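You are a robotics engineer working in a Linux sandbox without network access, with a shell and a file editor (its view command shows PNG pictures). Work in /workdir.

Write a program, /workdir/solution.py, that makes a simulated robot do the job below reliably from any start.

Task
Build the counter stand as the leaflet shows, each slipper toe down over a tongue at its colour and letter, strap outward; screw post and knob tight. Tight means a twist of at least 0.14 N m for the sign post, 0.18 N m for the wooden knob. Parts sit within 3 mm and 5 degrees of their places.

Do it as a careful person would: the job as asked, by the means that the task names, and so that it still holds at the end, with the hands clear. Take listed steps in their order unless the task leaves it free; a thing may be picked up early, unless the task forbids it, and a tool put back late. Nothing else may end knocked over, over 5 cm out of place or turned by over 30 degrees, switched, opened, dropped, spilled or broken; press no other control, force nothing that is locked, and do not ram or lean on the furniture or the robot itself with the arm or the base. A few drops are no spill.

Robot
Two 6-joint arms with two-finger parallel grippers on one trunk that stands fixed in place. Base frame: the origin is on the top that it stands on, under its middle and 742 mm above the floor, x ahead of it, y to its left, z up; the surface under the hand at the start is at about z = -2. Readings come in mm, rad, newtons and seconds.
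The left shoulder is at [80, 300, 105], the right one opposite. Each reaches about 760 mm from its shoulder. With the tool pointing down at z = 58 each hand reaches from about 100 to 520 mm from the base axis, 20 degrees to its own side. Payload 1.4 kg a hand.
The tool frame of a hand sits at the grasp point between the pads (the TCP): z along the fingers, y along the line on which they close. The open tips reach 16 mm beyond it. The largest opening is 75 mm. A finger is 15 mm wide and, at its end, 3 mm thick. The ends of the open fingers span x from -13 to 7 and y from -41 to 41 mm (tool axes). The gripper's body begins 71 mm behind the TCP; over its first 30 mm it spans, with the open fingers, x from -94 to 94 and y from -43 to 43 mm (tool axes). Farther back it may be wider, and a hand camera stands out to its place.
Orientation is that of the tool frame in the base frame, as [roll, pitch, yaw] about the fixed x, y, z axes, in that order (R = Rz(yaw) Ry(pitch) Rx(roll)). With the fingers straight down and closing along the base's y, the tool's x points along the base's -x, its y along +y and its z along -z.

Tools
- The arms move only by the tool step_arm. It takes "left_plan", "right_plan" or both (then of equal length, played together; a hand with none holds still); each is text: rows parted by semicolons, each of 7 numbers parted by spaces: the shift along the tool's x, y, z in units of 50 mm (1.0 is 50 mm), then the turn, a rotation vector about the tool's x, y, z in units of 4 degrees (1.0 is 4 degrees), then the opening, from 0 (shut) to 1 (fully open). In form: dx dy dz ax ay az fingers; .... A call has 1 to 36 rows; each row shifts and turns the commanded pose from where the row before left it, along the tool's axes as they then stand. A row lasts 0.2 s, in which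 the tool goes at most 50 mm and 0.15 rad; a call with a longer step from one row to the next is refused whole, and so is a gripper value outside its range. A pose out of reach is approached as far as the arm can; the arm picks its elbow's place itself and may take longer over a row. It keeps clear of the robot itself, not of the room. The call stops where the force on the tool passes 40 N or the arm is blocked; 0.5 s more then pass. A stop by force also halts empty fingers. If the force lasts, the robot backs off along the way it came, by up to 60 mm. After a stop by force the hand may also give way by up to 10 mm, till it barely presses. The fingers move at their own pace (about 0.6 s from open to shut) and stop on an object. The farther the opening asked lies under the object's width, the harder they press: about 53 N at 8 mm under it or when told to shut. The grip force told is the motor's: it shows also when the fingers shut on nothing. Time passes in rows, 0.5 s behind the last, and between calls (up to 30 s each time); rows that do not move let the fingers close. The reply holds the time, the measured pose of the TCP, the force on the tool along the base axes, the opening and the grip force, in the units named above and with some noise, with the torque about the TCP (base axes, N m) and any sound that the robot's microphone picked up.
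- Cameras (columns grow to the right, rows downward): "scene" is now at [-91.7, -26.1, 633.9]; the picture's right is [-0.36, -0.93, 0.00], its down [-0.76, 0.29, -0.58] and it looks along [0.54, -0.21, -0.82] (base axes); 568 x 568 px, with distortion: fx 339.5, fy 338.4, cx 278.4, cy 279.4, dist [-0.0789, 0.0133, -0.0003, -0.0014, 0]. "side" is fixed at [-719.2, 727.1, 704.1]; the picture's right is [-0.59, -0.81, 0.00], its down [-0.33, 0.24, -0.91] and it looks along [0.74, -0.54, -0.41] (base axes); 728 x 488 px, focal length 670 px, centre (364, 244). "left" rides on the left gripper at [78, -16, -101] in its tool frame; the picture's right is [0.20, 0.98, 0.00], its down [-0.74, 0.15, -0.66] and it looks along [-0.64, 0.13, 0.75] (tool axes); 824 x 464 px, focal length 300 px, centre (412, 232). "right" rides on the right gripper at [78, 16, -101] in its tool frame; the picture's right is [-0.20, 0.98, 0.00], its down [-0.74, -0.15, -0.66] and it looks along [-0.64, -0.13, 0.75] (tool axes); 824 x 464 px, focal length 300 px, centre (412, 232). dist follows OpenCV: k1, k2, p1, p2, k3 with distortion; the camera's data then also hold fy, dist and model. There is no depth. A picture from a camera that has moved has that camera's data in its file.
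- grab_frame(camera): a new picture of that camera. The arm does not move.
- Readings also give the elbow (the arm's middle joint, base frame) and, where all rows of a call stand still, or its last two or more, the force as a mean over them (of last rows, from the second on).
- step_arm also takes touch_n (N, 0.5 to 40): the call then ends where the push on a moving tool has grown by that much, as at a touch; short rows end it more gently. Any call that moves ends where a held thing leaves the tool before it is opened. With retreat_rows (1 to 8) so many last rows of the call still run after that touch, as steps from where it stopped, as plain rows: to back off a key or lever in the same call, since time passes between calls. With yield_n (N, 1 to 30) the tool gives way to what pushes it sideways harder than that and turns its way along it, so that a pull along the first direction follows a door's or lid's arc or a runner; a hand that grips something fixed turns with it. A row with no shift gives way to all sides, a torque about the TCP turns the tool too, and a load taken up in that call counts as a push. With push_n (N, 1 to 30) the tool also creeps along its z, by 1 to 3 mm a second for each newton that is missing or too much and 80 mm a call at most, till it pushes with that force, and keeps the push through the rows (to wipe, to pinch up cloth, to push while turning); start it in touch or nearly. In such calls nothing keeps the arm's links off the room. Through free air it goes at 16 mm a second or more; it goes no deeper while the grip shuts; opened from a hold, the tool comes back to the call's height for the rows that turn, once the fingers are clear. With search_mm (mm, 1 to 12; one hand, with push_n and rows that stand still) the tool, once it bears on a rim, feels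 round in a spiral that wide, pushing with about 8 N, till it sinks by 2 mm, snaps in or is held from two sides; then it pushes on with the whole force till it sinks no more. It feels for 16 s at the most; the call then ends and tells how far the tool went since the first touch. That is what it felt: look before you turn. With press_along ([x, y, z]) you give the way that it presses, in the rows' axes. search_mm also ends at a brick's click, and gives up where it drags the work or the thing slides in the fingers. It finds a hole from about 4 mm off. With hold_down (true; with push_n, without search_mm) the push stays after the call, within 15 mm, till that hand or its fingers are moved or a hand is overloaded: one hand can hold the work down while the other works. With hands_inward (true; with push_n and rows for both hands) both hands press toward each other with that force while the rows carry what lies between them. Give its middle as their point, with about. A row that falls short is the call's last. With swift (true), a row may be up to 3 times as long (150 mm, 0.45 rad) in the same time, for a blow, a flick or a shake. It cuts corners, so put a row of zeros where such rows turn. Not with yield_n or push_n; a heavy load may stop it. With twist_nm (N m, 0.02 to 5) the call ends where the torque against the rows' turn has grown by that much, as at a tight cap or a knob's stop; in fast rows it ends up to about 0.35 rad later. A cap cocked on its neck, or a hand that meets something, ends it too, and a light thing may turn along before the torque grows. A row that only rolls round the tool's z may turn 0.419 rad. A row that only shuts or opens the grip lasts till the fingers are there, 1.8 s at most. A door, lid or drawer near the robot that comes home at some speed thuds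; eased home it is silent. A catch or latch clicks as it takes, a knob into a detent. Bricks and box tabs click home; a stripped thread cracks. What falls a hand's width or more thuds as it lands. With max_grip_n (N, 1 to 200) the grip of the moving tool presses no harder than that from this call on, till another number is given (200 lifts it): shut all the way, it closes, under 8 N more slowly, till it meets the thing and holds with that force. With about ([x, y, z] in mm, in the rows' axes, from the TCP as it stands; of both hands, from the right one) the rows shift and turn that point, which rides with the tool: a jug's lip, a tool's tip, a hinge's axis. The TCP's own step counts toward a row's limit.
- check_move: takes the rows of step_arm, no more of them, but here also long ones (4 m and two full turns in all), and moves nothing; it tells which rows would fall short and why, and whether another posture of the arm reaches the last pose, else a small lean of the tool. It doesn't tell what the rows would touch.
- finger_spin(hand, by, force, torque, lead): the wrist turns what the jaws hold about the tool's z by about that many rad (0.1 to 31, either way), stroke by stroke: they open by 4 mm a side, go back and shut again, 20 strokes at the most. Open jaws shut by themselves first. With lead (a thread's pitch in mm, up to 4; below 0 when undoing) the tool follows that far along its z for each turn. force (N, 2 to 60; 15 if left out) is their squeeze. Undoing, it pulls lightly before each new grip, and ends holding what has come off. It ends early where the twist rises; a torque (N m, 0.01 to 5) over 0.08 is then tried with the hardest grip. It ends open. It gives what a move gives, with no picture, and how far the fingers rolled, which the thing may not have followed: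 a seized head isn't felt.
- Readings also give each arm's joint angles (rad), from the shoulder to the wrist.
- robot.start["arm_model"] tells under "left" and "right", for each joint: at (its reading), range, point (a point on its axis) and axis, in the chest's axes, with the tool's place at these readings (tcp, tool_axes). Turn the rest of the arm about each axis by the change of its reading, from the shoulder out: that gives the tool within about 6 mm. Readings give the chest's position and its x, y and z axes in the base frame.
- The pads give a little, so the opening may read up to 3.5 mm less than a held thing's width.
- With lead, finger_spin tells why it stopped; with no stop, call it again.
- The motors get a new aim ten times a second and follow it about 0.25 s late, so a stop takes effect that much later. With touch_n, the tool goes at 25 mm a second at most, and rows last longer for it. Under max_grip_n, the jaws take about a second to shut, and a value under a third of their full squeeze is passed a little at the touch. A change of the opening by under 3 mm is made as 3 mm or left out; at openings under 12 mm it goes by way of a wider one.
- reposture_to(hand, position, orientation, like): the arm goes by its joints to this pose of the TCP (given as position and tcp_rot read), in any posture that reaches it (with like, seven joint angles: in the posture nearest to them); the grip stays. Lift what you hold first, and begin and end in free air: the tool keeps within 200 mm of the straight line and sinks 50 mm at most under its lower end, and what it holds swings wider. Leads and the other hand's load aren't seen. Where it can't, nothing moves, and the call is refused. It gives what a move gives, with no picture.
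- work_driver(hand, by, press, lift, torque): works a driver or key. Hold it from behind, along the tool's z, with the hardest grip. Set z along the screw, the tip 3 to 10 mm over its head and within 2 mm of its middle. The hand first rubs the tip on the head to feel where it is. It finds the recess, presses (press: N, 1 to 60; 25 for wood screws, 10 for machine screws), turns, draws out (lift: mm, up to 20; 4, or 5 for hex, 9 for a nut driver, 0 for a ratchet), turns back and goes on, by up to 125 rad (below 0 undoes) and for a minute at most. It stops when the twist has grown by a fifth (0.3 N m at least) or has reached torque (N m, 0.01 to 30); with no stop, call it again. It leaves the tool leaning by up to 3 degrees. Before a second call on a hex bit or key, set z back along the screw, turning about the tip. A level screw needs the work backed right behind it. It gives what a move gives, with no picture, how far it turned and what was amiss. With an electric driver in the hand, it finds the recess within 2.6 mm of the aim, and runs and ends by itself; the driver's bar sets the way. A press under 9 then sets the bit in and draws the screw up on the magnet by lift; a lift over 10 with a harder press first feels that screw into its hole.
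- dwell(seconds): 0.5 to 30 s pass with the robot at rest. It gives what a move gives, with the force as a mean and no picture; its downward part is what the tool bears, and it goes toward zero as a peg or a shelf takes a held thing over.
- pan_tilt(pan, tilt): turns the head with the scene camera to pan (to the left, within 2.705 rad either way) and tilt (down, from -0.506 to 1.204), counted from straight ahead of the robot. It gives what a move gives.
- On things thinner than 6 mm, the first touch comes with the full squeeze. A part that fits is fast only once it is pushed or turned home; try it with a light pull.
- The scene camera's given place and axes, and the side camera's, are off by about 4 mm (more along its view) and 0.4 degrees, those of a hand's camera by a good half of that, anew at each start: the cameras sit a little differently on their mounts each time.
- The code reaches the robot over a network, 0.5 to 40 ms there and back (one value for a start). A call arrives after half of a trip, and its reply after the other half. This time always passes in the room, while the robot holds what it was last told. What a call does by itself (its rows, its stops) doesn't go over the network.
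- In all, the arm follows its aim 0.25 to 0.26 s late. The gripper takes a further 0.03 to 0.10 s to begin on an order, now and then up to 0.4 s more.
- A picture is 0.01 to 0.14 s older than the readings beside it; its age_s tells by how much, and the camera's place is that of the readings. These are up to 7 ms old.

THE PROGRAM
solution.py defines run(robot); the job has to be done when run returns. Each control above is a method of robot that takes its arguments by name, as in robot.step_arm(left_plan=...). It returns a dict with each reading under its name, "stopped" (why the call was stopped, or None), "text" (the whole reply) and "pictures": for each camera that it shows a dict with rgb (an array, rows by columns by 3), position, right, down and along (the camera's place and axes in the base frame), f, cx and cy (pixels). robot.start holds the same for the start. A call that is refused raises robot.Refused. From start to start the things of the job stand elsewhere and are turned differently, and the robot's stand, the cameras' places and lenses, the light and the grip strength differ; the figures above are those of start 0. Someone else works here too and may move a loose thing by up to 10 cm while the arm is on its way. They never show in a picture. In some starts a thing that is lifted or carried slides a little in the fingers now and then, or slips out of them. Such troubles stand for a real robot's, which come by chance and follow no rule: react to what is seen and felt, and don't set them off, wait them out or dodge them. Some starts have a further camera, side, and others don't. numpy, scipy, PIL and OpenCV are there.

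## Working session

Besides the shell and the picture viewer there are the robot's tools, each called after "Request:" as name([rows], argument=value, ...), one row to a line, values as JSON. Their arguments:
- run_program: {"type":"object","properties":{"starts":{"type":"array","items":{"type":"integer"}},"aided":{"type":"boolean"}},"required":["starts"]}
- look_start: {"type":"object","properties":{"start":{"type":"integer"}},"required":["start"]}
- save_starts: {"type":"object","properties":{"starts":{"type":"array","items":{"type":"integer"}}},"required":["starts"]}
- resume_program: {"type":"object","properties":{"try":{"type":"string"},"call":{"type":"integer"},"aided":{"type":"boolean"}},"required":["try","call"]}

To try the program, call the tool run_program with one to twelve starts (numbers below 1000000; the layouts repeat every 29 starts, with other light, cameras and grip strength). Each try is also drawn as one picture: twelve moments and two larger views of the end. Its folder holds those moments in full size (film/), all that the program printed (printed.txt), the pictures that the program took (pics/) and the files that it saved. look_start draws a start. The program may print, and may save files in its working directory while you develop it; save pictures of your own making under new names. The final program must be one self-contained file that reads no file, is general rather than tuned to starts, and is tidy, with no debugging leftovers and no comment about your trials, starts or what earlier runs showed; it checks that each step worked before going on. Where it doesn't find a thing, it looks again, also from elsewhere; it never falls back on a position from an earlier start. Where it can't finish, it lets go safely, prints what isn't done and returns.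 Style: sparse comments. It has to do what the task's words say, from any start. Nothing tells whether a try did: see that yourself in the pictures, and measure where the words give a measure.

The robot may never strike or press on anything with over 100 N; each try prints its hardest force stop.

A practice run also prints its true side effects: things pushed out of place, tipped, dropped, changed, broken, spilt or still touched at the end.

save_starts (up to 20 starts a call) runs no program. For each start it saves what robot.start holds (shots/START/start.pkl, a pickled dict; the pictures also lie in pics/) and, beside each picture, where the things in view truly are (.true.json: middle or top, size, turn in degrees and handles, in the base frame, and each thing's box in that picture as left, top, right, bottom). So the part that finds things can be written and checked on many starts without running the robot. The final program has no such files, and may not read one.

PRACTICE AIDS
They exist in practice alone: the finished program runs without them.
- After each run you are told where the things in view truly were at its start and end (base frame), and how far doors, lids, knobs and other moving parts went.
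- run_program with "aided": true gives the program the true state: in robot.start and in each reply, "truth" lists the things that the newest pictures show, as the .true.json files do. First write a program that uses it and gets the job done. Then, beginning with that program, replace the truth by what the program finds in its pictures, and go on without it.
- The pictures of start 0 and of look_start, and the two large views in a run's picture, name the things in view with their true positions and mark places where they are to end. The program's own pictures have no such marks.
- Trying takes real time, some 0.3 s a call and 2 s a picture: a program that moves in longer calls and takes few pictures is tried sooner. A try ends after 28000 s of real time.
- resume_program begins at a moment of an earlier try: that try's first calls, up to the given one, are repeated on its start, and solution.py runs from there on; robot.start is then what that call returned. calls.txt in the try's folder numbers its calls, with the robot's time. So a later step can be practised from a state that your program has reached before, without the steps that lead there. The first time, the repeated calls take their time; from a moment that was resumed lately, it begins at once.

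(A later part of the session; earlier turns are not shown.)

```bash
cd /workdir/dev; cat lg.sh; sh lg.sh 054_start203 | cut -c1-200 | head -220
```

```text
# sh lg.sh RUN [t0 t1]
for r in /workdir/runs/$1; do echo $r; awk -v a=${2:-0} -v b=${3:-99999} '$1+0>=a && $1+0<=b' $r/log.txt | grep -v " pic \| base \| sight \| settle \|restored\|reply: stopped\| watch \| seek \| lean \| foot \| mount \| leaflet \| bring " | sed "s,; the commanded pose is now the measured one,,; s,(.* hand): ,," | cut -c1-150 | grep -v "^   *File\|^      "; done
/workdir/runs/054_start203
   0.0 CHECKPOINT 0 looking over the table cpu 1
 158.2 CHECKPOINT 92 the tongue at purple L cpu 23
 161.2 TAKE tongue 1 right grasp 84 [0.0 0.0 93.0] [0.00 0.77 -0.64] 36 cost 0.92 0.00
 182.8 closed 35.00 36 53.30 [-1.4 -0.4 -2.0] [-0.9 -1.3 -0.0 0.0 -0.1 -0.3]
 201.2 feel 1 4
 214.7 slot 0 [1.3 -0.3 -14.7]
 219.8 MOUNTED tongue 1 [-0.26 -0.04 -0.70 0.64 -0.17 0.24]
 219.8 CHECKPOINT 123 the tongue at teal R cpu 28
 222.2 TAKE tongue 2 right grasp 84 [0.0 0.0 93.0] [0.00 0.77 -0.64] 36 cost 0.82 0.00
 239.6 closed 35.00 36 53.20 [-1.0 -1.2 -0.9] [-0.31 -0.57 -0.14 -0.04 -0.03 0.10]
 258.6 feel 1 4
 272.3 slot 0 [0.9 -0.3 -13.4]
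 277.7 MOUNTED tongue 2 [0.03 0.01 -0.38 0.32 -0.11 -0.28]
 277.7 CHECKPOINT 155 the tongue at purple R cpu 32
 279.8 TAKE tongue 3 right grasp 32 [0.0 0.0 103.0] [-0.64 0.00 -0.77] 4 cost 0.80 0.00
 294.9 closed 3.10 4 53.30 [0.8 0.3 -1.8] [0.4 -0.3 -1.3 -0.0 -0.1 -0.1]
 313.5 feel 1 4
 327.2 slot 0 [1.3 0.4 -14.4]
 332.4 MOUNTED tongue 3 [0.28 0.17 -0.39 0.04 0.01 -0.08]
 332.4 CHECKPOINT 186 the tongue at teal L cpu 37
 334.5 TAKE tongue 4 left grasp 84 [0.0 0.0 93.0] [0.00 0.77 -0.64] 36 cost 0.77 0.00
 349.6 closed 35.10 36 53.10 [1.7 1.3 -0.6] [-1.3 -1.2 1.7 0.1 -0.1 0.1]
 361.4 feel 1 4
 375.1 slot 0 [0.8 0.1 -14.6]
 380.2 MOUNTED tongue 4 [-0.29 -0.14 -0.02 0.01 -0.06 0.25]
 380.2 CHECKPOINT 215 the tongue at orange L cpu 42
 381.9 TAKE tongue 5 right grasp 82 [0.0 0.0 93.0] [0.00 0.64 -0.77] 36 cost 0.95 0.00
 400.7 closed 35.00 36 52.10 [-1.0 -2.4 -1.9] [-0.53 -0.69 -0.12 0.03 -0.05 0.26]
 419.5 feel 1 4
 433.2 slot 0 [-0.2 -0.6 -13.8]
 438.6 MOUNTED tongue 5 [-0.17 -0.28 -0.23 0.01 -0.30 0.23]
 438.6 CHECKPOINT 246 the tongue at orange R cpu 46
 440.2 TAKE tongue 6 left grasp 84 [0.0 0.0 93.0] [0.00 0.77 -0.64] 36 cost 0.79 0.00
 452.1 closed 34.80 36 52.90 [-1.5 0.2 -2.0] [-3.1 0.0 0.2 0.2 -0.3 -0.3]
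 469.6 feel 1 4
 469.6 CHECKPOINT 268 
 469.6 TROUBLE out of the left arm's reach
 476.0 feel 1 4
 489.7 slot 0 [-0.8 -0.2 -14.0]
 495.1 MOUNTED tongue 6 [0.17 -0.08 -0.17 -0.18 0.02 0.27]
 495.1 CHECKPOINT 285 making room round the stand cpu 51
 495.1 CHECKPOINT 285 the slipper at orange L cpu 51
 497.1 TAKE orange slipper 1 left grasp 241 [0.4 42.0 17.6] [0.00 -0.17 -0.98] 64.00 cost 8.47 0.00
 514.8 closed 53.00 64.00 5.70 [0.6 -0.4 -3.4] [1.1 -0.6 -1.2 0.2 0.2 -0.2]
 518.0 PASS orange slipper 1 to right 60 [0.4 -36.0 28.0] [0.00 0.87 -0.50] 55.50 5.71 7.99
 545.8 closed 38.80 55.50 9.50 [-2.3 -1.5 -2.3] [0.05 -0.64 -0.13 0.07 0.07 0.05]
 559.9 right stopped in row 19 the held thing left the tool
 559.9 CHECKPOINT 319 
 559.9 TROUBLE the orange slipper 1 slipped out of the fingers
 596.0 TAKE orange slipper 1 right grasp 149 [0.4 22.0 18.9] [0.00 0.50 -0.87] 64.00 cost 8.14 0.00
 634.2    reply: heard thud
 653.8 DESYNC left [13.1 -49.5 89.8 -44.0 -10.4 4.9] 9.75 0.02
 685.2 DESYNC right [-9.8 -35.4 -6.3 -10.3 11.5 -9.2] 5.18 0.01
 689.7 DESYNC right [-18.8 22.0 -5.5 -84.5 -34.3 -4.7] 17.24 0.07
 690.5 DRAG orange slipper 1 right 77.80 [-13.8 -80.1 -0.0] [0.55 0.48 -0.68] [636.4 -59.6 -5.1] [633.6 -112.2 -5.1] 3.05 2.45
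 725.1 DRAG orange slipper 1 right 62.27 [-46.7 -36.8 0.0] [0.71 0.09 -0.70] [639.9 -78.7 24.7] [606.8 -102.1 24.7] 2.71 2.34
 750.1 DRAG orange slipper 1 right 62.98 [-25.4 -33.8 -0.0] [0.55 0.50 -0.67] [635.8 -80.0 27.2] [622.5 -103.6 27.2] 2.61 2.30
 773.4 TAKE orange slipper 1 right grasp 503 [15.8 -56.8 9.2] [-0.98 0.17 0.00] 18.40 cost 9.51 0.50
 788.6 TAKE orange slipper 1 right grasp 501 [15.0 -59.5 9.2] [-0.94 0.34 0.00] 18.40 cost 9.77 0.00
 821.1 TAKE orange slipper 1 right grasp 160 [0.4 22.0 10.0] [0.00 -0.17 0.98] 64.00 cost 5.90 0.00
 837.3 TAKE orange slipper 1 right grasp 503 [15.8 -56.8 9.2] [-0.98 0.17 0.00] 18.40 cost 10.19 0.50
 856.4 DESYNC right [0.9 -29.3 13.2 -64.5 -23.7 -9.7] 9.83 0.05
 857.1 TAKE orange slipper 1 right grasp 162 [0.4 22.0 10.0] [0.00 -0.34 0.94] 64.00 cost 6.96 0.00
 867.0 closed 74.70 64.00 0.10 [-6.9 9.3 -8.1] [-6.9 9.3 -8.1 -1.8 -0.6 0.7]
 871.0 TAKE orange slipper 1 right grasp 209 [0.4 42.0 10.0] [0.00 -0.17 0.98] 64.00 cost 6.87 0.00
 887.6 TAKE orange slipper 1 right grasp 414 [-1.2 8.0 18.0] [-0.60 -0.34 0.72] 64.00 cost 30.06 0.00
 892.1 DESYNC right [1.7 -30.8 -34.8 -42.3 -6.6 -9.4] 18.73 0.05
 897.6 closed 75.00 64.00 0.90 [-13.1 11.3 -31.8] [-13.1 11.3 -31.8 1.4 -2.8 -0.6]
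 901.5 TAKE orange slipper 1 right grasp 417 [-1.2 8.0 18.0] [-0.64 0.00 0.77] 64.00 cost 34.93 0.00
 909.6 DESYNC right [0.8 -28.9 -22.6 -77.8 -0.8 27.4] 19.79 0.08
 911.4 CHECKPOINT 526 
 921.7 TAKE orange slipper 1 right grasp 501 [15.0 -59.5 9.2] [-0.94 0.34 0.00] 18.40 cost 10.23 0.00
 967.1 TAKE orange slipper 1 right grasp 501 [15.0 -59.5 9.2] [-0.94 0.34 0.00] 18.40 cost 10.85 0.00
1000.5 TAKE orange slipper 1 right grasp 503 [15.8 -56.8 9.2] [-0.98 0.17 0.00] 18.40 cost 10.98 0.00
1014.5 closed 14.00 18.40 7.20 [0.6 -2.2 -1.6] [-0.6 0.2 1.3 -0.0 -0.1 0.6]
1017.7 PASS orange slipper 1 to left 168 [0.4 22.0 10.0] [0.00 -0.77 0.64] 64.00 7.74 9.11
1017.7    reply: heard thud
1040.0 closed 61.50 64.00 5.30 [0.7 -0.3 -3.1] [-0.82 -0.89 -0.07 0.09 -0.08 0.03]
1050.5 PASS orange slipper 1 to right 2 [0.4 -58.0 17.6] [0.00 0.17 -0.98] 54.00 3.94 5.96
1074.8 closed 38.60 54.00 7.10 [1.3 -1.1 -2.8] [0.0 -1.2 -0.1 0.1 -0.1 0.1]
1109.1 threading [-0.13 0.47 0.47] [1.1 -2.0 0.9]
1109.1 threaded [-0.06 0.47 0.60]
1134.5 CHECKPOINT 649 
1134.5 TROUBLE the orange slipper 1 did not stay in its place
1154.9 TAKE orange slipper 1 right grasp 80 [0.4 -36.0 10.0] [0.00 0.34 0.94] 55.50 cost 9.53 0.00
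1169.4 closed 46.90 55.50 5.60 [-0.6 0.5 -2.6] [-0.91 -0.21 -0.72 0.08 -0.25 0.17]
1172.6 PASS orange slipper 1 to left 223 [0.4 42.0 10.0] [0.00 -0.98 0.17] 64.00 7.94 9.28
1195.3 closed 45.10 64.00 8.20 [0.2 -1.3 -2.1] [-1.5 1.2 -0.2 -0.3 0.0 0.1]
1204.6 PASS orange slipper 1 to right 54 [0.4 -36.0 18.7] [0.00 0.50 -0.87] 55.50 3.81 5.74
1227.2 closed 39.50 55.50 16.90 [1.0 0.3 -1.2] [-0.36 -0.56 0.39 0.10 -0.10 0.22]
1254.1 threading [-0.0 -1.7 0.3] [2.5 -1.6 1.8]
1254.1 threaded [0.1 -2.0 0.4]
1281.4 CHECKPOINT 735 
1281.4 TROUBLE the orange slipper 1 did not stay in its place
1291.5 TAKE orange slipper 1 right grasp 118 [0.4 -16.0 10.0] [0.00 0.64 0.77] 57.00 cost 10.12 0.00
1315.0 closed 50.30 57.00 5.00 [-1.0 0.3 -3.2] [-0.1 1.2 -0.3 -0.0 0.3 0.1]
1318.2 PASS orange slipper 1 to left 223 [0.4 42.0 10.0] [0.00 -0.98 0.17] 64.00 8.09 9.45
1341.0 closed 47.10 64.00 7.20 [0.5 -1.2 -1.1] [0.12 0.08 0.64 -0.01 -0.11 -0.08]
1350.7 PASS orange slipper 1 to right 4 [0.4 -58.0 18.3] [0.00 0.34 -0.94] 54.00 3.75 5.74
1373.5 closed 40.00 54.00 6.70 [0.9 1.2 -2.2] [-0.49 -0.40 0.48 0.22 -0.21 0.24]
1399.3 threading [0.52 -0.80 -0.34] [1.3 -2.9 2.9]
1399.3 threaded [0.50 -0.94 -0.65]
1427.5 CHECKPOINT 821 
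1427.5 TROUBLE the orange slipper 1 did not stay in its place
1446.8 TAKE orange slipper 1 right grasp 502 [15.8 -56.8 9.2] [-0.98 0.17 0.00] 18.40 cost 9.14 0.00
1461.0 closed 13.50 18.40 8.30 [-0.6 -0.7 -2.1] [-0.78 -0.41 0.96 -0.02 0.08 -0.11]
1464.2 PASS orange slipper 1 to left 170 [0.4 22.0 10.0] [0.00 -0.87 0.50] 64.00 7.83 9.26
1485.5 closed 62.90 64.00 7.00 [0.0 0.3 -1.3] [0.41 0.70 -0.74 -0.07 0.25 -0.17]
1494.8 PASS orange slipper 1 to right 4 [0.4 -58.0 18.3] [0.00 0.34 -0.94] 54.00 3.75 5.71
1516.5 closed 41.60 54.00 5.20 [1.7 -0.7 -1.9] [0.4 -0.7 2.0 0.4 -0.1 0.6]
1543.2 threading [1.7 0.0 1.1] [1.1 -1.5 0.7]
1543.2 threaded [2.1 -0.3 1.4]
1577.5 CHECKPOINT 908 
1577.5 TROUBLE the orange slipper 1 did not stay in its place
1584.1 END
```

View /workdir/runs/054_start203/film.png

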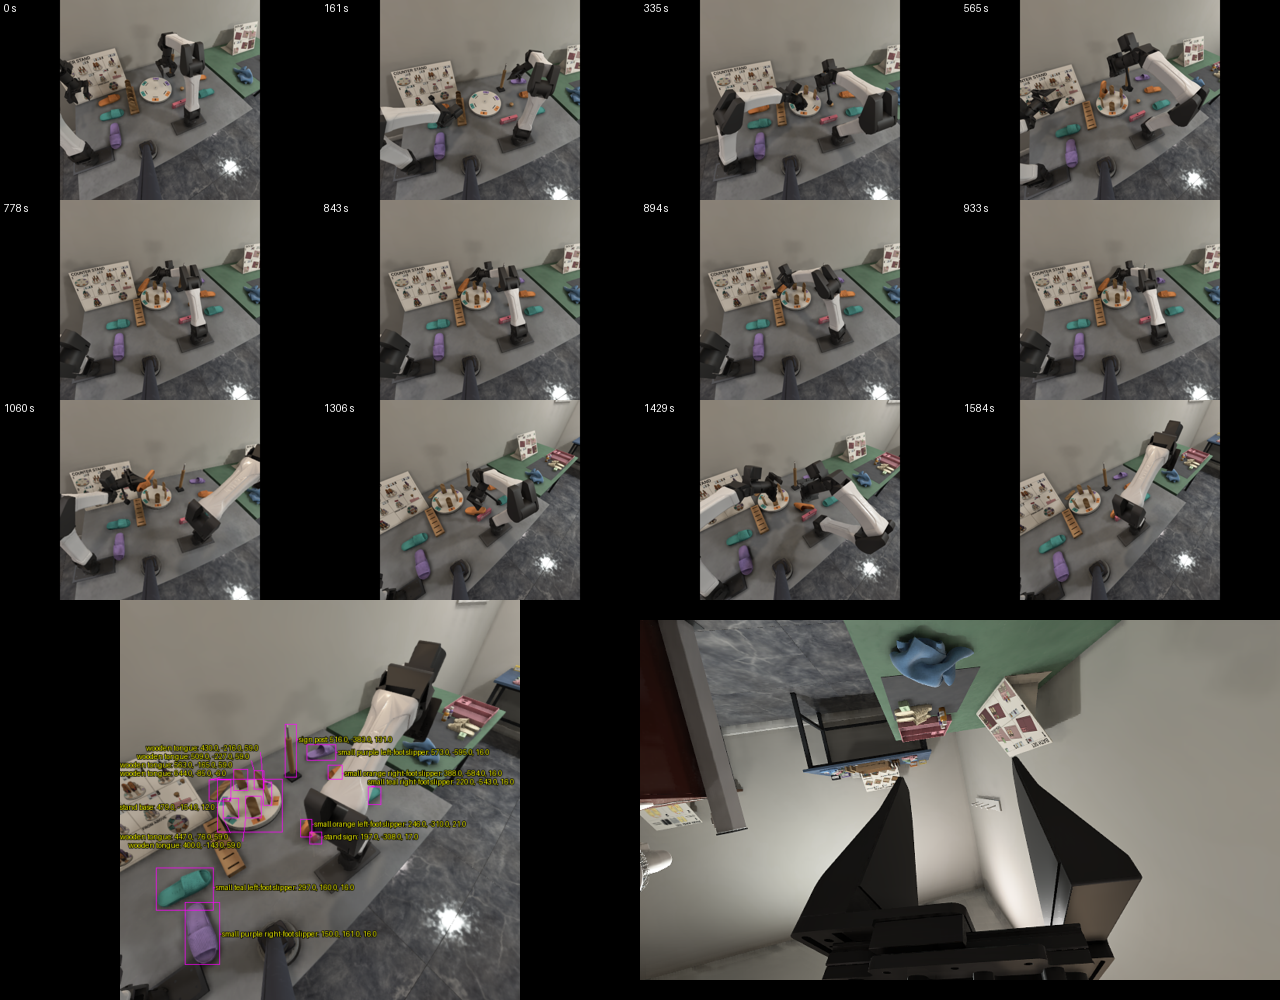

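```bash
cd /workdir; awk '$1+0>=555 && $1+0<=700' runs/054_start203/log.txt | cut -c1-210 | head -120; cat runs/054_start203/printed.txt | tail -20
```

```text
 559.9 right stopped in row 19 (right hand): the held thing left the tool; the commanded pose is now the measured one
 559.9 CHECKPOINT 319 
 559.9 TROUBLE the orange slipper 1 slipped out of the fingers
 564.6   pic 323 scene the slipper at orange L
 564.6   seek rack 0.88/0.97 0.88/0.97 0.08/0.19 0.08/0.20
 564.6   seek purple slipper 1 0.86/0.90 0.53/0.63 0.05/0.13 0.04/0.10
 564.6   seek purple slipper 2 0.86/0.94 0.52/0.70 0.17/0.33 0.32/0.50
 564.6   seek teal slipper 1 0.85/0.91 0.49/0.61 0.06/0.17 0.07/0.19
 564.6   seek teal slipper 2 0.71/0.95 0.47/0.71 0.18/0.42 0.19/0.50
 564.6   seek orange slipper 2 0.78/0.94 0.46/0.62 0.15/0.31 0.14/0.32
 564.6   seek sign 0.81/0.95 0.81/0.95
 564.6   seek post
 564.6   seek knob 0.67/0.93
 571.6   pic 326 right the slipper at orange L
 571.6   base right True 56 0.85 [-0.31 0.81 0.11 0.01 0.03 0.04 -0.01] 2.17
 571.6   seek orange slipper 1 0.26/0.33 0.11/0.15 0.11/0.14 0.33/0.41 0.11/0.15 0.11/0.16 0.17/0.23 0.07/0.10 0.11/0.16 0.08/0.13 0.16/0.24 0.12/0.18
 580.7   pic 329 right the slipper at orange L
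 580.7   base right True 127 0.89 [0.25 -0.43 -0.25 -0.04 -0.01 -0.04 0.00] 0.71
 580.7   seek orange slipper 1 0.27/0.44 0.21/0.32 0.41/0.65 0.28/0.47 0.14/0.23 0.39/0.64 0.29/0.53 0.23/0.46 0.27/0.49 0.35/0.68 0.10/0.21 0.13/0.28
 580.7   sight orange slipper 1 right True 99 0.65 17 [0.8 -0.7 3.1 -2.0 -1.7 0.4 0.2] 1.15
 585.7   pic 332 right the slipper at orange L
 585.7   base right True 61 0.81 [0.31 0.29 0.03 0.05 0.04 -0.03 0.10] 0.83
 585.7   sight orange slipper 1 right False 160 0.00 11 [0.00 0.00 0.00 0.00 0.00 0.00 0.00] 0.83
 592.8   pic 335 right the slipper at orange L
 592.8   base right True 27 0.97 [0.6 0.0 -1.0 -0.1 -0.1 0.1 0.1] 4.30
 592.8   sight orange slipper 1 right False 175 0.00 14 [0.00 0.00 0.00 0.00 0.00 0.00 0.00] 4.30
 596.0   pic 338 right the slipper at orange L
 596.0   base right True 29 0.92 [0.17 0.19 0.50 0.00 0.05 0.09 0.09] 0.97
 596.0   sight orange slipper 1 right False 166 0.00 14 [0.00 0.00 0.00 0.00 0.00 0.00 0.00] 0.97
 596.0 TAKE orange slipper 1 right grasp 149 [0.4 22.0 18.9] [0.00 0.50 -0.87] 64.00 cost 8.14 0.00
 609.9   pic 344 scene the slipper at orange L
 609.9   seek rack 0.88/0.98 0.88/0.98 0.04/0.16 0.03/0.15
 609.9   seek purple slipper 1 0.88/0.92 0.48/0.57 0.03/0.08 0.02/0.07
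 609.9   seek purple slipper 2 0.77/0.94 0.43/0.59 0.41/0.61 0.21/0.37
 609.9   seek teal slipper 1 0.85/0.91 0.47/0.58 0.07/0.18 0.06/0.17
 609.9   seek teal slipper 2 0.90/0.97 0.58/0.68 0.12/0.27 0.08/0.18
 609.9   seek orange slipper 2 0.79/0.96 0.49/0.66 0.16/0.35 0.15/0.33
 609.9   seek sign 0.38/0.96 0.38/0.96 0.20/0.62 0.20/0.62
 609.9   seek post
 609.9   seek knob
 609.9   pic 345 right the slipper at orange L
 609.9   base right False 5 0.94 [-0.32 -0.10 -0.37 -0.01 0.01 0.00 -0.00] 0.97
 609.9   sight orange slipper 1 right False 131 0.00 44 [0.00 0.00 0.00 0.00 0.00 0.00 0.00] 0.97
 611.8   pic 347 scene the slipper at orange L
 611.8   seek rack 0.88/0.97 0.87/0.97 0.04/0.16 0.04/0.17
 611.8   seek purple slipper 1 0.87/0.91 0.47/0.56 0.03/0.09 0.03/0.09
 611.8   seek purple slipper 2 0.77/0.93 0.42/0.58 0.40/0.60 0.22/0.38
 611.8   seek teal slipper 1 0.87/0.93 0.49/0.59 0.08/0.19 0.05/0.15
 611.8   seek teal slipper 2 0.89/0.96 0.58/0.68 0.11/0.25 0.10/0.21
 611.8   seek orange slipper 2 0.80/0.96 0.49/0.66 0.15/0.33 0.15/0.34
 611.8   seek sign 0.35/0.91 0.35/0.91 0.22/0.64 0.22/0.64
 611.8   seek post
 611.8   seek knob
 617.5   pic 350 right the slipper at orange L
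 617.5   base right True 58 0.99 [-0.25 0.11 -0.44 -0.04 -0.01 -0.06 0.10] 0.98
 617.5   seek orange slipper 1
 625.4   pic 353 right the slipper at orange L
 625.4   base right True 97 0.77 [0.55 0.63 -0.09 0.06 -0.01 -0.00 0.08] 2.41
 625.4   seek orange slipper 1
 630.0   pic 356 right the slipper at orange L
 630.0   base right True 33 0.71 [0.56 0.22 0.01 -0.01 0.00 0.09 0.00] 1.28
 630.0   seek orange slipper 1
 634.2   pic 359 right the slipper at orange L
 634.2   base right True 29 0.98 [0.27 -0.22 0.06 -0.00 0.03 0.15 -0.01] 1.27
 634.2   seek orange slipper 1
 634.2    reply: heard thud
 641.3   pic 362 right the slipper at orange L
 641.3   base right False 3 0.05 [-0.10 -0.54 0.55 -0.00 -0.03 -0.00 0.01] 1.27
 641.3   seek orange slipper 1
 648.1   pic 365 right the slipper at orange L
 648.1   base right False 0 0.00 [0.00 0.00 0.00 0.00 0.00 0.00 0.00] 1.27
 648.1   seek orange slipper 1 0.06/0.16 0.05/0.16 0.13/0.39 0.07/0.23 0.16/0.50 0.09/0.23 0.10/0.33 0.09/0.34 0.09/0.35 0.03/0.10 0.06/0.25 0.09/0.35
 653.8 DESYNC left [13.1 -49.5 89.8 -44.0 -10.4 4.9] 9.75 0.02
 666.0   pic 374 scene the slipper at orange L
 667.6   pic 376 scene the slipper at orange L
 669.2   pic 378 scene the slipper at orange L
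 676.7   seek orange slipper 1 0.65/0.87 0.51/0.71 0.65/0.87 0.41/0.59 0.30/0.48 0.33/0.48 0.27/0.45 0.23/0.35 0.32/0.58 0.26/0.48 0.14/0.34 0.31/0.50
 676.7   seek orange slipper 1 0.66/0.89 0.59/0.83 0.53/0.77 0.46/0.65 0.42/0.60 0.38/0.58 0.43/0.57 0.22/0.37 0.26/0.49 0.18/0.40 0.20/0.46 0.30/0.58
 676.7   seek orange slipper 1 0.65/0.83 0.67/0.86 0.52/0.70 0.51/0.70 0.37/0.51 0.37/0.53 0.45/0.57 0.34/0.48 0.28/0.49 0.30/0.56 0.21/0.43 0.28/0.53
 685.2 DESYNC right [-9.8 -35.4 -6.3 -10.3 11.5 -9.2] 5.18 0.01
 686.0   pic 386 right the slipper at orange L
 686.0   base right False 0 0.00 [0.00 0.00 0.00 0.00 0.00 0.00 0.00] 1.27
 686.0   seek orange slipper 1 0.73/0.83 0.29/0.39 0.29/0.37 0.53/0.62 0.05/0.09 0.28/0.41 0.11/0.19 0.15/0.21 0.12/0.20 0.19/0.30 0.04/0.06 0.08/0.19
 686.0   sight orange slipper 1 right True 167 0.83 36 [-0.03 0.02 0.09 -0.02 0.07 -0.01 0.14] 0.00
 689.7 DESYNC right [-18.8 22.0 -5.5 -84.5 -34.3 -4.7] 17.24 0.07
 690.5   pic 390 right the slipper at orange L
 690.5   base right False 0 0.00 [0.00 0.00 0.00 0.00 0.00 0.00 0.00] 0.00
 690.5   sight orange slipper 1 right True 172 0.84 6 [0.70 0.61 -0.51 -0.23 0.06 -0.13 0.02] 1.51
 690.5 DRAG orange slipper 1 right 77.80 [-13.8 -80.1 -0.0] [0.55 0.48 -0.68] [636.4 -59.6 -5.1] [633.6 -112.2 -5.1] 3.05 2.45
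STOP the slipper at orange L the orange slipper 1 did not stay in its place
```

```bash
cd /workdir/dev; cat arm.py
```

```text
# The arms: self-calibration on the base's labels, motion with the joints' friction allowed for, and looking.

class Trouble(Exception):
    pass


class Blocked(Trouble):
    pass


def note(*what):  # DEV
    pass  # DEV


def gravity_torque(chain, q):
    Rs, ps = chain.frames(q)
    roots = [chain.foot] + ps[:5]
    masses = [(1, 1.47, [0, 0, -132]), (2, 0.98, [-125, 0, -6]), (3, 0.47, [-20, 0, 55]), (4, 0.4, [35, 0, 0]),
              (5, 0.7, [-86, 0, 41])]
    torque = np.zeros(np.shape(q))
    for k, mass, where in masses:
        p = ps[k] + Rs[k] @ np.array(where, float)
        for j in range(1, k + 1):
            d, a = p - roots[j], Rs[j][..., AXIS[j]]
            torque[..., j] += mass * 9.81e-3 * (d[..., 0] * a[..., 1] - d[..., 1] * a[..., 0])
    return torque


class Calibration:
    """Kalman filter over each arm's joint offsets, passing errors, camera mount, sag and stance, the base's pose, and
    the errors in the poses of the part in the hand and of one part at rest."""

    ARM = np.r_[0.015, 0.015, 0.02, 0.05, 0.04, 0.04, 8e-4, 1e-3, 1e-3, 1.2e-3, 1.5e-3, 1.5e-3, [0.1] * 3,
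                1.6, 1.6, 3, [0.003] * 3, 0, 4e-4, 8e-4, 1.5e-3, 0, 0, 2, 2, 1.5, 0.007, 0.016, 0]
    OFFSET, PASSING, SHIFT, MOUNT, SAG, STANCE = map(slice, (0, 6, 12, 15, 21, 27), (6, 12, 15, 21, 27, 33))
    BASE, HELD, RESTING = slice(66, 70), slice(70, 76), slice(76, 82)

    def __init__(self):
        self.x, self.spread = np.zeros(82), np.r_[self.ARM, self.ARM, np.zeros(16)]
        self.P = np.diag(self.spread ** 2)

    def part(self, arm, which, x=None):
        return (self.x if x is None else x)[arm.slot:][which]

    def base(self, x=None):
        x = (self.x if x is None else x)[self.BASE]
        return pose(rz(x[3]), x[:3])

    def reset(self, slot, cover, value=0):
        self.P[slot], self.P[:, slot] = 0, 0
        self.x[slot], self.P[slot, slot] = value, cover

    def set_base(self, T, spread):
        self.reset(self.BASE, np.diag(np.square(spread)), [*T[:3, 3], heading(T[:3, 0])])

    def moved(self, arm, amount):
        i, keep = arm.slot + np.r_[self.PASSING, self.SHIFT], np.exp(-amount / 0.5 - np.repeat([0.1, 0], [6, 3]))
        self.x[i] *= keep
        self.P[i] *= keep[:, None]
        self.P[:, i] *= keep
        self.P[i, i] += (1 - keep ** 2) * self.spread[i] ** 2

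    def shake_base(self, far):
        self.P[self.BASE, self.BASE] += np.diag([far, far, 0, far / 130]) ** 2

    def distrust(self, arm):
        i = arm.slot + np.r_[self.SHIFT]
        self.spread[i] = 2.0
        self.P[i, i] += 25

    def slopes(self, predict, x):
        guess = inv(predict(x))
        return np.array([untwist(guess @ predict(x + d)) for d in np.eye(len(x)) * 1e-5]).T / 1e-5

    def doubt(self, predict):
        J = self.slopes(predict, self.x)
        return J @ self.P @ J.T

    def update(self, predict, seen, fit, floor=0.0, gate=np.inf):
        noise = np.linalg.inv(fit.info + np.diag([1e-3] * 3 + [3.0] * 3))
        x, further, noise = self.x, noise @ fit.pull, noise + floor
        for _ in range(2):
            J = self.slopes(predict, x)
            miss = untwist(inv(predict(x)) @ seen) + further + J @ (x - self.x)
            S = np.linalg.inv(J @ self.P @ J.T + noise)
            K = self.P @ J.T @ S
            x = self.x + K @ miss
        self.surprise = miss @ S @ miss  # DEV
        if miss @ S @ miss > gate:
            return False
        A = np.eye(len(x)) - K @ J
        self.x, self.P = x, A @ self.P @ A.T + K @ noise @ K.T
        return True


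class Drive:
    """Learns how far each joint stays off its aim: friction, which grows with the load, and a bias."""

    def __init__(self):
        self.x = np.array([[3.6, 4, 0.5, 7, 7.5, 6.8], [0, 1.05, 1.65, 2, 4, 0], [0] * 6, [0] * 6]).T * 1e-3
        spread = np.array([[1, 1.5, 1, 2, 1.5, 1.5], [0, 0.2, 0.3, 1, 2, 0], [0, 0.5, 0.9, 2, 2, 0], [1, 1.5, 1.5, 2, 1, 1]])
        self.P = np.array([np.diag(np.square(s * 1e-3)) for s in spread.T])

    def lag(self, load):
        return self.x[:, 0] + self.x[:, 1] * np.abs(load)

    def bias(self, load):
        return self.x[:, 2] * load + self.x[:, 3]

    def learn(self, way, load, off):
        for j in np.flatnonzero(way):
            h, P = np.array([-way[j], -way[j] * abs(load[j]), load[j], 1]), self.P[j]
            P[3, 3] += 0.0004 ** 2
            gain = P @ h / (h @ P @ h + 0.003 ** 2)
            self.x[j] += gain * np.clip(off[j] - h @ self.x[j], -0.01, 0.01)
            P -= np.outer(gain, h @ P)


class Arm:
    SAG = np.array([0, 0.6, 0.5, 5.7, 3.0, 0]) * 1e-3
    PLAY = np.array([2.5, 0.6, 0.4, 0.4, 0.8, 0.6]) * 1e-3
    STIFFNESS = np.array([80, 80, 80, 10, 10, 10]) * 1e3

    def __init__(self, rig, name):
        self.rig, self.name, self.chain, self.motors = rig, name, Chain(name), Chain(name)
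        self.slot, self.drive = 0 if name == "left" else len(Calibration.ARM), Drive()
        self.slack, self.held, self.cast, self.opening, self.barred = np.zeros(6), None, None, 75.0, []
        self.read(rig.robot.start)
        self.aim, self.last = self.reading.copy(), self.reading.copy()
        self.blank = View(rig.robot.start["pictures"][name])
        self.told_mount = inv(self.motors.fk(self.reading)) @ self.blank.told
        self.set_limits()

    def read(self, reply):
        T = pose(Rot.from_euler("xyz", reply[self.name + "_tcp_rot"]).as_matrix(), reply[self.name + "_position"])
        s = self.motors.side
        q = (np.delete(reply[self.name + "_joint angles"], 2) - [0, 0, 0, 0, np.pi / 2, 0]) * [s, 1, 1, 1, -s, s]
        F, w = self.motors.fk(q), np.array([0.01, 0.01, 0.01, 1.5, 1.5, 1.5])
        J, miss = self.motors.jac(q) * w[:, None], np.r_[T[:3, 3] - F[:3, 3], rotvec(T[:3, :3] @ F[:3, :3].T)] * w
        self.reading = q + np.linalg.solve(J.T @ J + np.eye(6), J.T @ miss)
        self.load = gravity_torque(self.motors, self.reading)
        self.gap, self.squeeze = reply[self.name + "_finger_gap"], reply[self.name + "_finger_force"]
        self.force, self.torque = (np.array(reply[self.name + k]) for k in ("_contact_force", "_torque"))  # DEV

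    def set_limits(self):
        offset = self.rig.cal.part(self, Calibration.OFFSET)
        self.chain.lo = self.motors.lo + np.maximum(offset, -0.02) + [0.02, 0.02, 0.2, 0.02, 0.02, 0.02]
        self.chain.hi = self.motors.hi + np.minimum(offset, 0.02) - 0.02

    def error(self, q, x=None, load=None):
        cal = self.rig.cal
        offset, passing, sag = (cal.part(self, which, x) for which in (cal.OFFSET, cal.PASSING, cal.SAG))
        load = gravity_torque(self.motors, q) if load is None else load
        return offset + passing + (self.SAG + sag) * load + np.tanh(load / 0.05) * [0, 0, 0, 0, 0.0015, 0]

    def mount(self, x=None):
        return self.told_mount @ twist(self.rig.cal.part(self, Calibration.MOUNT, x))

    def stance(self, x=None):
        cal = self.rig.cal
        return shifted(twist(cal.part(self, cal.STANCE, x)), self.chain.foot + cal.part(self, cal.SHIFT, x))

    @property
    def q(self):
        return self.reading + self.slack + self.error(self.reading, None, self.load)

    def tool(self, x=None):
        T = self.motors.fk(self.reading + self.slack + self.error(self.reading, x, self.load))
        return self.stance(x) @ shifted(T, -self.chain.foot)

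    T = property(tool)

    def camera(self, x=None):
        return self.tool(x) @ self.mount(x)

    @property
    def other(self):
        return self.rig.arms[self.name == "left"]

    def body(self):
        hand = hand_balls(max(self.gap, self.opening))
        return np.vstack([hand, self.held.balls(self.held.grip)]) if self.held else hand

    def balls(self, q=None):
        P, r = arm_balls(self.chain, self.q if q is None else q, self.body())
        return P.reshape(-1, 3), np.resize(wary(r), P.size // 3)

    def space(self, hand=None, ignore=(), alone=False):
        solids = [s for name, group in self.rig.solids().items() if name not in ignore for s in group]
        solids.append(drum(pose(p=self.other.chain.foot), 60, -20, 170))
        return Space(self.chain, self.body() if hand is None else hand, solids, None if alone else self.other.balls(),
                     self.rig.floor, self.barred)

    def rows(self, aims):
        Ts = self.motors.fk(np.vstack([self.aim, aims]))
        rows = [np.r_[untwist(inv(a) @ b) / [50, 50, 50, 4 * DEG, 4 * DEG, 4 * DEG], self.opening / 75]
                for a, b in zip(Ts, Ts[1:])]
        return {self.name + "_plan": ";".join(" ".join("%.6f" % v for v in row) for row in rows)}

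    def allowed(self, qs):
        """Ask the robot about these postures; one that it finds too near its body is shunned from then on."""
        qs = qs[::-1][::len(qs) // 36 + 1][::-1]
        rows = self.rows(np.clip(self.aims_for(qs), self.motors.lo, self.motors.hi))
        short = re.search(r"row (\d+): ([^;]*); short by", self.rig.robot.check_move(**rows)["text"])
        if short and "body" in short[2]:
            self.barred.append(qs[int(short[1]) - 1])
        return not short

    def send(self, aims, rest=1, **options):
        """Play motor aims as rows; tells why the arm stopped, if it did."""
        aims = np.clip(np.reshape(aims, (-1, 6)), self.motors.lo, self.motors.hi)
        steps = [self.aim]
        for aim in aims:
            steps += self.split(steps[-1], aim)
        steps = steps[1:] + steps[-1:] * rest
        for i in range(0, len(steps), 36):
            part = np.array(steps[i:i + 36])
            reply = self.rig.call("step_arm", **self.rows(part), **options)
            stop = reply["stopped"] or ("out of reach" if "out of reach" in reply["text"] else None)
            self.aim = part[-1]
            if "commanded pose is now the measured" in reply["text"]:
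                self.aim = self.reading.copy()
            elif stop:
                self.anchor()
            self.track(part[:0] if stop else part)
            if stop:
                note(self.name, stop)
                if self.held and "left the tool" in stop:
                    self.lose()
                return stop
        return None

    def let_go(self):
        thing, self.held = self.held, None
        thing.T, thing.hand = thing.place, None
        thing.squash(np.eye(4), 1)
        return thing

    def lose(self):
        thing = self.let_go()
        thing.lost = True
        raise Trouble("the %s slipped out of the fingers" % thing.name)

    def split(self, a, b):
        far, turn = apart(*self.motors.fk(np.array([a, b])))
        return [b] if far < 49 and turn < 0.147 else self.split(a, (a + b) / 2) + self.split((a + b) / 2, b)

    def anchor(self):
        """Command the pose where the arm stands, since rows count from the commanded pose."""
        self.aim = np.clip(self.reading, self.motors.lo, self.motors.hi)
        T = self.motors.fk(self.aim)
        with suppress(self.rig.robot.Refused):
            self.rig.call("reposture_to", hand=self.name, position=T[:3, 3].tolist(),
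                          orientation=Rot.from_matrix(T[:3, :3]).as_euler("xyz").tolist(),
                          like=list(self.rig.reply[self.name + "_joint angles"]))

    def yields(self, q, force, point):
        """How far the joints give under a force at a point of the tool."""
        return self.motors.jac(q).T @ np.r_[force, cross(self.motors.fk(q)[:3, :3] @ point, force)] / self.STIFFNESS

    def droop(self, q):
        return self.yields(q, -self.held.weight * UP, at(self.held.grip, self.held.middle)) if self.held else np.zeros(6)

    def track(self, aims):
        amount, lag, bias = 0, 1.4 * self.drive.lag(self.load), self.drive.bias(self.load) + self.droop(self.reading)
        self.way = np.zeros(6)
        for aim in [*aims, None]:
            now = self.reading
            if aim is not None:
                aim = aim + bias
                now = np.clip(self.last, aim - lag, aim + lag)
                self.way = np.sign(aim - now) * (np.abs(aim - now) > 0.9 * lag)
            self.slack = np.clip(self.slack - (now - self.last), -self.PLAY, self.PLAY)
            amount += np.linalg.norm(now - self.last)
            self.last = now
        self.rig.cal.moved(self, amount)
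        self.chain.stance = self.stance()

    def learn(self):
        """After a free move; a great miss means that the robot cut the rows short."""
        off, lag = self.reading - self.aim - self.droop(self.reading), 1.5 * self.drive.lag(self.load) + 0.003
        excess = off - np.clip(off, self.drive.bias(self.load) - lag, self.drive.bias(self.load) + lag)
        far, turn = apart(*self.motors.fk(np.array([self.reading, self.reading - excess])))
        if far > 4 or turn > 0.02:
            note("DESYNC", self.name, off * 1000, far, turn)
            self.anchor()
        elif np.abs(excess).max() < 0.008:
            self.drive.learn(self.way, self.load, off)

    def aims_for(self, qs):
        """Motor aims that lead each joint by its friction, so that the links pass through qs."""
        qs = np.array(qs)
        before, loads = np.vstack([self.q, qs[:-1]]), gravity_torque(self.motors, qs)
        lags, biases = self.drive.lag(loads), self.drive.bias(loads) + [self.droop(q) for q in qs]
        lead, slack, aims = np.clip((self.aim + biases[0] - self.reading) / lags[0], -1, 1), self.slack, []
        for q, step, lag in zip(qs - self.error(qs, None, loads) - biases, qs - before, lags):
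            share = np.clip(np.abs(step) / 0.0015, 0, 1)
            lead = lead + share * (np.sign(step) - lead)
            slack = slack + share * (-np.sign(step) * self.PLAY - slack)
            aims.append(q - slack + lead * lag)
        return np.array(aims)

    def follow(self, way, onward=()):
        qs, pace = [], 34 if self.held else 44
        for a, b in zip(way, way[1:]):
            Ts = self.chain.fk(np.linspace(a, b, 7))
            length = 6 * max(max(d, t * 320) for d, t in map(apart, Ts, Ts[1:]))
            qs += [a + (b - a) * s for s in eased(max(length, travel(a, b) / 2), pace)]
        if not self.allowed(qs + list(onward)):
            return False
        if self.send(self.aims_for(qs)):
            raise Trouble("the %s arm was stopped on its way" % self.name)
        self.learn()
        return True

    def goto(self, q, onward=()):
        space = self.space()
        for margin, rounds in ((24, 100), (14, 200), (7, 400)):
            way = space.path(self.q, q, margin, rounds)
            if way and self.follow(way, onward):
                return
        raise Blocked("no clear way for the %s arm" % self.name)

    def through(self, Ts, forces=(), point=(0, 0, 0), trim=0, **options):
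        """Pass through the poses, bearing with the forces at a point of the tool."""
        qs, room = self.chain.ik(np.array(Ts))
        if room.min() < -0.03:
            raise Trouble("out of the %s arm's reach" % self.name)
        aims = self.aims_for(qs) + trim
        for aim, q, force in zip(aims, qs, forces):
            aim += self.yields(q, force, point)
        if "twist_nm" in options:
            # The twist is felt about the first row's axis, so that row carries no lead for friction.
            aims[0] = self.aim + (qs[1] - qs[0]) * 0.012 / apart(Ts[0], Ts[1])[1]
        return self.send(aims, **options)

    def line(self, T, pace=15.0):
        return self.trace([T], pace)

    def trace(self, Ts, pace, forces=None, point=(0, 0, 0), trim=0):
        Ts, forces = [self.T, *Ts], np.vstack([0 * UP, np.zeros((len(Ts), 3)) if forces is None else forces])
        ramps = np.linalg.norm(np.diff(forces, axis=0) * [4, 4, 1], axis=1)
        marks = np.cumsum([0] + [max(far, turn * 200, ramp, 1e-3) for (far, turn), ramp in zip(map(apart, Ts, Ts[1:]), ramps)])
        where = np.interp(eased(marks[-1], pace) * marks[-1], marks, np.arange(len(Ts))) - 1e-9
        forces = np.array([np.interp(where, np.arange(len(Ts)), f) for f in forces.T]).T
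        return self.through([blend(Ts[int(s)], Ts[int(s) + 1], s % 1) for s in where], forces, point, trim)

    def settle(self, T, within, point, tries):
        """Come down to T again and again, allowing for the miss of the time before; gives that allowance."""
        goal, start = self.chain.ik(np.array([T, shifted(T, 4 * UP)]))[0]
        way, load = np.where(goal > start, 1, -1), gravity_torque(self.motors, goal)
        lag = self.drive.lag(load)
        lead = plain = way * (lag + self.PLAY) - self.error(goal) - self.drive.bias(load) - self.droop(goal)
        for k in range(tries):
            wound = start + lead - way * (2.8 * lag + 2 * self.PLAY)
            first = start + lead - way * 0.5 * lag
            self.send([wound, wound, *(first + (goal + lead - first) * s for s in (0, 0.4, 0.7, 0.9, 1))])
            miss = at(self.T, point) - at(T, point)
            note("   settle", way, (goal - self.q) * 1000, (self.aim - self.reading) * 1000, miss)
            if np.linalg.norm(miss * [1, 1, 0.5]) < within:
                break
            lead = lead + (goal - self.q) * (1 if k == 0 else 0.6)
        return lead - plain

    def jaws(self, gap, rest=2, **options):
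        self.opening = float(np.clip(gap, 0, 75))
        return self.send([], rest, **options)

    def grip(self, force, rows=3):
        """Soft things give as the fingers meet them, which may end the call early."""
        return self.jaws(0, rows, max_grip_n=force) and self.jaws(0, rows, max_grip_n=force)

    def look(self):
        pic = self.rig.robot.grab_frame(camera=self.name)["pictures"][self.name]
        view = View(pic, self.cast)
        for hull in hand_hulls(self.chain.side, self.gap):
            view.hide(at(inv(self.mount()), hull))
        view.T, view.arm = self.camera(), self
        view.balls = arm_balls(self.other.chain, self.other.q, hand_balls(self.other.gap))
        self.rig.record(view, pic, self)  # DEV
        return view

    def fit_mount(self):
        view = self.look()
        view.hidden[:], view.T = False, np.eye(4)
        fit = Fit(finger_outline(self.chain.side, self.gap), view, inv(self.mount()), variance([3, 3, 3, 0.3, 0.3, 0.3]), 16)
        note(self.name, "mount", fit.share, fit.x)
        return fit.share > 0.6 and self.rig.cal.update(lambda x: inv(self.mount(x)), fit.T, fit)

    def viewpoints(self, points, near, far, low=40, high=90, toward=None, count=6000):
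        """Postures from which all the points show in the hand's picture."""
        rng, middle = self.rig.rng, np.mean(points, 0)
        turn = rng.uniform(-np.pi, np.pi, count) if toward is None else toward[0] + toward[1] * rng.uniform(-1, 1, count)
        R = spin(2, turn) @ spin(1, (90 + rng.uniform(low, high, count)) * DEG) @ spin(2, rng.uniform(-np.pi, np.pi, count))
        C = np.tile(np.eye(4), (count, 1, 1))
        C[:, :3, 3] = middle - R[:, :, 2] * rng.uniform(near, far, (count, 1))
        C[:, :3, :3] = R @ spin(1, rng.uniform(-0.5, 0.5, count)) @ spin(0, rng.uniform(-0.5, -0.1, count))
        q, room = self.chain.ik(C @ inv(self.mount()))
        q, C = q[room > 0.05], C[room > 0.05]
        ok = self.frames(points, C)
        return q[ok], C[ok]

    def frames(self, points, C=None):
        C = self.camera() if C is None else C
        self.blank.hidden[:] = False
        for hull in hand_hulls(self.chain.side, self.gap):
            self.blank.hide(at(inv(self.mount()), hull), 8)
        P = (points - C[..., None, :3, 3]) @ C[..., :3, :3]
        return (self.blank.shows(self.blank.pixels(P), 12) & (P[..., 2] > 50)).all(-1)

    def take_best(self, q, cost, margin):
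        space, order = self.space(), np.argsort(cost)[:2000]
        for i in range(0, len(order), 40):
            some = q[order[i:i + 40]]
            for goal in some[space.clearance(some) > margin][:1]:
                way = space.path(self.q, goal, min(margin, 22), 80)
                if way and self.follow(way):
                    return True
        return False

    def fold(self):
        lifted, folded = self.q, self.parked()
        lifted[1], folded[0] = -0.1, lifted[0]
        self.follow([self.q, lifted, folded, self.parked()])

    def park(self, postures=()):
        """Fold up and outward, leaning farther out where the other arm would come near in these postures."""
        q, space = self.parked() + np.outer([0, 0.4, 0.75], [0, 1, -1, 0, 0, 0]), self.space()
        space.other = self.other.balls(np.vstack([self.other.q, np.reshape(postures, (-1, 6))]))
        q = q[np.argmax(space.clearance(q, 30))]
        if travel(self.q, q) > 30:
            self.goto(q)

    def parked(self):
        return np.array([-self.chain.side * 1.2, -0.5, 1.5, 1.2, 0, 0])


def eased(length, pace, ramp=2):
    """Shares of a way, in steps of at most pace, with a gentle start and end."""
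    for n in range(1, 400):
        k = np.arange(n)
        speed = np.minimum(np.minimum((k + 1) / ramp, ((n - k) / 4) ** 1.4), 1)
        if speed.sum() * pace >= length:
            break
    return np.cumsum(speed) / speed.sum()


class Rig:
    def __init__(self, robot):
        self.robot, self.cal, self.rng = robot, Calibration(), np.random.default_rng(1)
        self.arms = [Arm(self, "left"), Arm(self, "right")]
        self.reply, self.free_slots, self.resting, self.head = robot.start, list(range(6)), None, np.eye(4)
        self.table, self.backdrops = None, []
        self.cal.set_base(pose(p=[2000, 0, BASE_H]), [1] * 4)
        tongues = [Tongue("tongue %d" % (k + 1)) for k in range(6)]
        slippers = [Slipper("%s slipper %d" % (colour, k % 2 + 1), colour) for k, (colour, _) in enumerate(PLACES)]
        self.things = {t.name: t for t in [Rack(tongues), *tongues, *slippers, Sign(), Post(), Knob(), Leaflet()]}
        self.fixed = {"mast": [drum(pose(), 62, -20, 130), drum(pose(p=[-45, 0, 0]), 65, 130, 800)],
                      "plates": [box(pose(p=[61, y, 0]), [43, 80, 18]) for y in (-265, 265)],
                      "feet": [box(pose(p=[65, y, 0]), [33, 100, 55]) for y in (-300, 300)]}

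    @property
    def floor(self):
        return self.cal.base()[2, 3] - BASE_H

    def record(self, *a):  # DEV
        pass  # DEV

    def call(self, name, **arguments):
        self.reply = getattr(self.robot, name)(**arguments)
        for arm in self.arms:
            arm.read(self.reply)
        return self.reply

    def solids(self):
        out = dict(self.fixed, base=[drum(self.cal.base(), BASE_R, -BASE_H, 0)])
        out.update({name: t.solids(t.T) for name, t in self.things.items() if t.T is not None and not t.hand})
        return out

    def visible(self, eye, P, balls, names, colour=None):
        """Which points are neither behind something else nor in front of something of the same colour."""
        D = P - eye
        ok = np.ones(len(P), bool)
        groups = [(t.name, t.colour, t.solids(t.place)) for t in self.things.values() if t.T is not None and not t.lost]
        for owner, shade, solids in groups + [("base", None, [drum(self.cal.base(), BASE_R, -BASE_H, 0)])]:
            alike = colour is not None and (shade == colour or {shade, colour} == {"wood", "orange"})
            for solid in solids * (owner not in names):
                ok &= ray_entry(solid, eye, D, 1.0 if shade else -1.0) > (9 if alike else 1)
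        C, r = balls[0] - eye, balls[1] + 1
        t = np.clip(D @ C.T / (D * D).sum(1)[:, None], 0, 1)
        return ok & ((C * C).sum(1) - 2 * t * (D @ C.T) + t * t * (D * D).sum(1)[:, None] > r * r).all(1)

    def screened(self, outline, T, view, names, colour):
        def seen(eye):
            groups = outline(eye)
            ok = self.visible(view.T[:3, 3], at(T, np.vstack([g[1] for g in groups])), view.balls, names, colour)
            parts = np.split(ok, np.cumsum([len(g[1]) for g in groups]))
            return [(g[0], *(a[k] for a in g[1:])) for g, k in zip(groups, parts) if k.any()]
        return seen

    def fit(self, thing, view, guess, prior, reach=6):
        names = [t.name for t in (thing, *thing.seats)]
        return Fit(self.screened(thing.outline, guess, view, names, thing.colour), view, guess, prior, reach)

    def loosen(self, thing, spread, pivot=np.eye(4)):
        """Take the thing's pose as unsure: about the TCP if it is held, else about pivot."""
        if thing.hand:
            self.cal.reset(self.cal.HELD, variance(spread, inv(thing.grip)))
        else:
            self.cal.reset(self.cal.RESTING, variance(spread, pivot))
            self.resting = thing

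    def update(self, view, place, fit, floor=0.0, gate=60):
        cal, before = self.cal, inv(self.cal.base())
        ok = cal.update(lambda x: inv(view.arm.camera(x)) @ place(x), inv(view.T) @ fit.T, fit, floor, gate)
        for arm in self.arms:
            arm.chain.stance = arm.stance()
            if arm.held:
                arm.held.grip = arm.held.grip @ twist(cal.x[cal.HELD])
        for thing in self.things.values():
            if thing.mounted:
                thing.T = cal.base() @ before @ thing.T
        if self.resting:
            self.resting.T = self.resting.T @ twist(cal.x[cal.RESTING])
        cal.x[cal.HELD] = cal.x[cal.RESTING] = 0
        return ok

    def sight(self, thing, view, share=0.5):
        """Correct the poses of a loosened thing and of the arms by a picture from a hand that has not moved since."""
        cal, arm = self.cal, view.arm

        def place(x):
            if thing.hand:
                return thing.hand.tool(x) @ thing.grip @ twist(x[cal.HELD])
            return (cal.base(x) @ inv(cal.base()) @ thing.T if thing.mounted else thing.T) @ twist(x[cal.RESTING])

        view.T = arm.camera()
        prior = cal.doubt(lambda x: inv(arm.camera(x)) @ place(x)) + thing.vagueness
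        floor = thing.vagueness + (variance([1, 0, 1, 0, 3, 0], inv(thing.grip)) if thing.soft and arm is thing.hand else 0)
        trials = [view.project(at(thing.place @ twist(d), thing.cloud[:, :3]))
                  for d in (0 * prior[0], *np.linalg.cholesky(prior).T)]
        reach = 2 + 2 * np.sqrt(np.square(trials[1:] - trials[0]).sum((0, 2)))[view.shows(trials[0])].max(initial=2)
        fit = self.fit(thing, view, thing.place, 2 * prior, min(reach, 16))
        fit.ok = fit.met > 12 and fit.share > share and self.update(view, place, fit, floor)
        note("  sight", thing.name, arm.name, fit.ok, fit.shown, fit.share, round(reach), fit.x * [1, 1, 1, 57, 57, 57, 1], cal.surprise)
        return fit

    def sight_base(self, view, rough=False):
        guess, view.T = self.cal.base(), view.arm.camera()
        if rough:
            if self.free_slots:
                planes, turns = [shifted(guess, z * UP) for z in range(-30, 31, 15)], np.array([-5, 0, 5]) * DEG
                guess = max((seek_base(view, T, 110, turns) for T in planes), key=lambda found: found[0])[1]
            outline = self.screened(base_outline([]), self.cal.base(), view, ["base"], None)
            fits = [Fit(outline, view, guess, variance([20, 20, 20, 5, 5, 5]), reach) for reach in (12, 24)]
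            guess = max(fits, key=lambda fit: fit.met).T
        prior = variance([5, 5, 5, 1, 1, 1] if rough else [2, 2, 2, 0.3, 0.3, 0.3])
        fit = Fit(self.screened(base_outline(self.free_slots), self.cal.base(), view, ["base"], None), view, guess, prior, 4)
        floor = variance([0.08] * 3 + [0.03] * 3)
        ok = fit.met > 25 and fit.share > 0.6 and self.update(view, self.cal.base, fit, floor, 45)
        if not ok and fit.shown > 60 and not rough:
            return self.sight_base(view, True)
        for far in (1, 30):
            if not ok and fit.met > 60 and fit.share > (0.68 if far == 1 else 0.8):
                self.cal.distrust(view.arm)
                self.cal.shake_base(far)
                ok = self.update(view, self.cal.base, fit, floor, 45)
        note("  base", view.arm.name, ok, round(fit.met), fit.share, fit.x * [1, 1, 1, 57, 57, 57, 1], getattr(self.cal, "surprise", 0))
        return ok

    def observe(self, arms, *things):
        """Look through the hands' cameras; tells for each thing whether it showed about where it was expected."""
        views = [arm.look() for arm in arms]
        for view in views:
            self.sight_base(view)
        return [any([self.sight(thing, view).ok for view in views]) for thing in things]

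    def calibrate(self, arm, count=6):
        points, used = at(self.cal.base(), ring(70, 0, 6)[0]), []
        for _ in range(count + 4):
            q, C = arm.viewpoints(points, 190, 420, 25, 90, count=20000)
            away = C[:, :3, 3] - self.cal.base()[:3, 3]
            cost = np.linalg.norm(away, axis=1) + 0.5 * np.hypot(away[:, 0], away[:, 1]) + 0.1 * travel(q, arm.q)
            if used:
                cost -= 130 * np.min([np.linalg.norm((q - u) * [1, 1.5, 1.5, 1, 1, 0.7], axis=1) for u in used], 0)
            if arm.take_best(q, cost, 45 if len(used) < 2 else 30) and self.sight_base(arm.look(), True):
                used.append(arm.q)
            if len(used) == count:
                break
        arm.set_limits()
        if len(used) < 3:
            raise Trouble("the %s hand's camera does not find the base" % arm.name)
```

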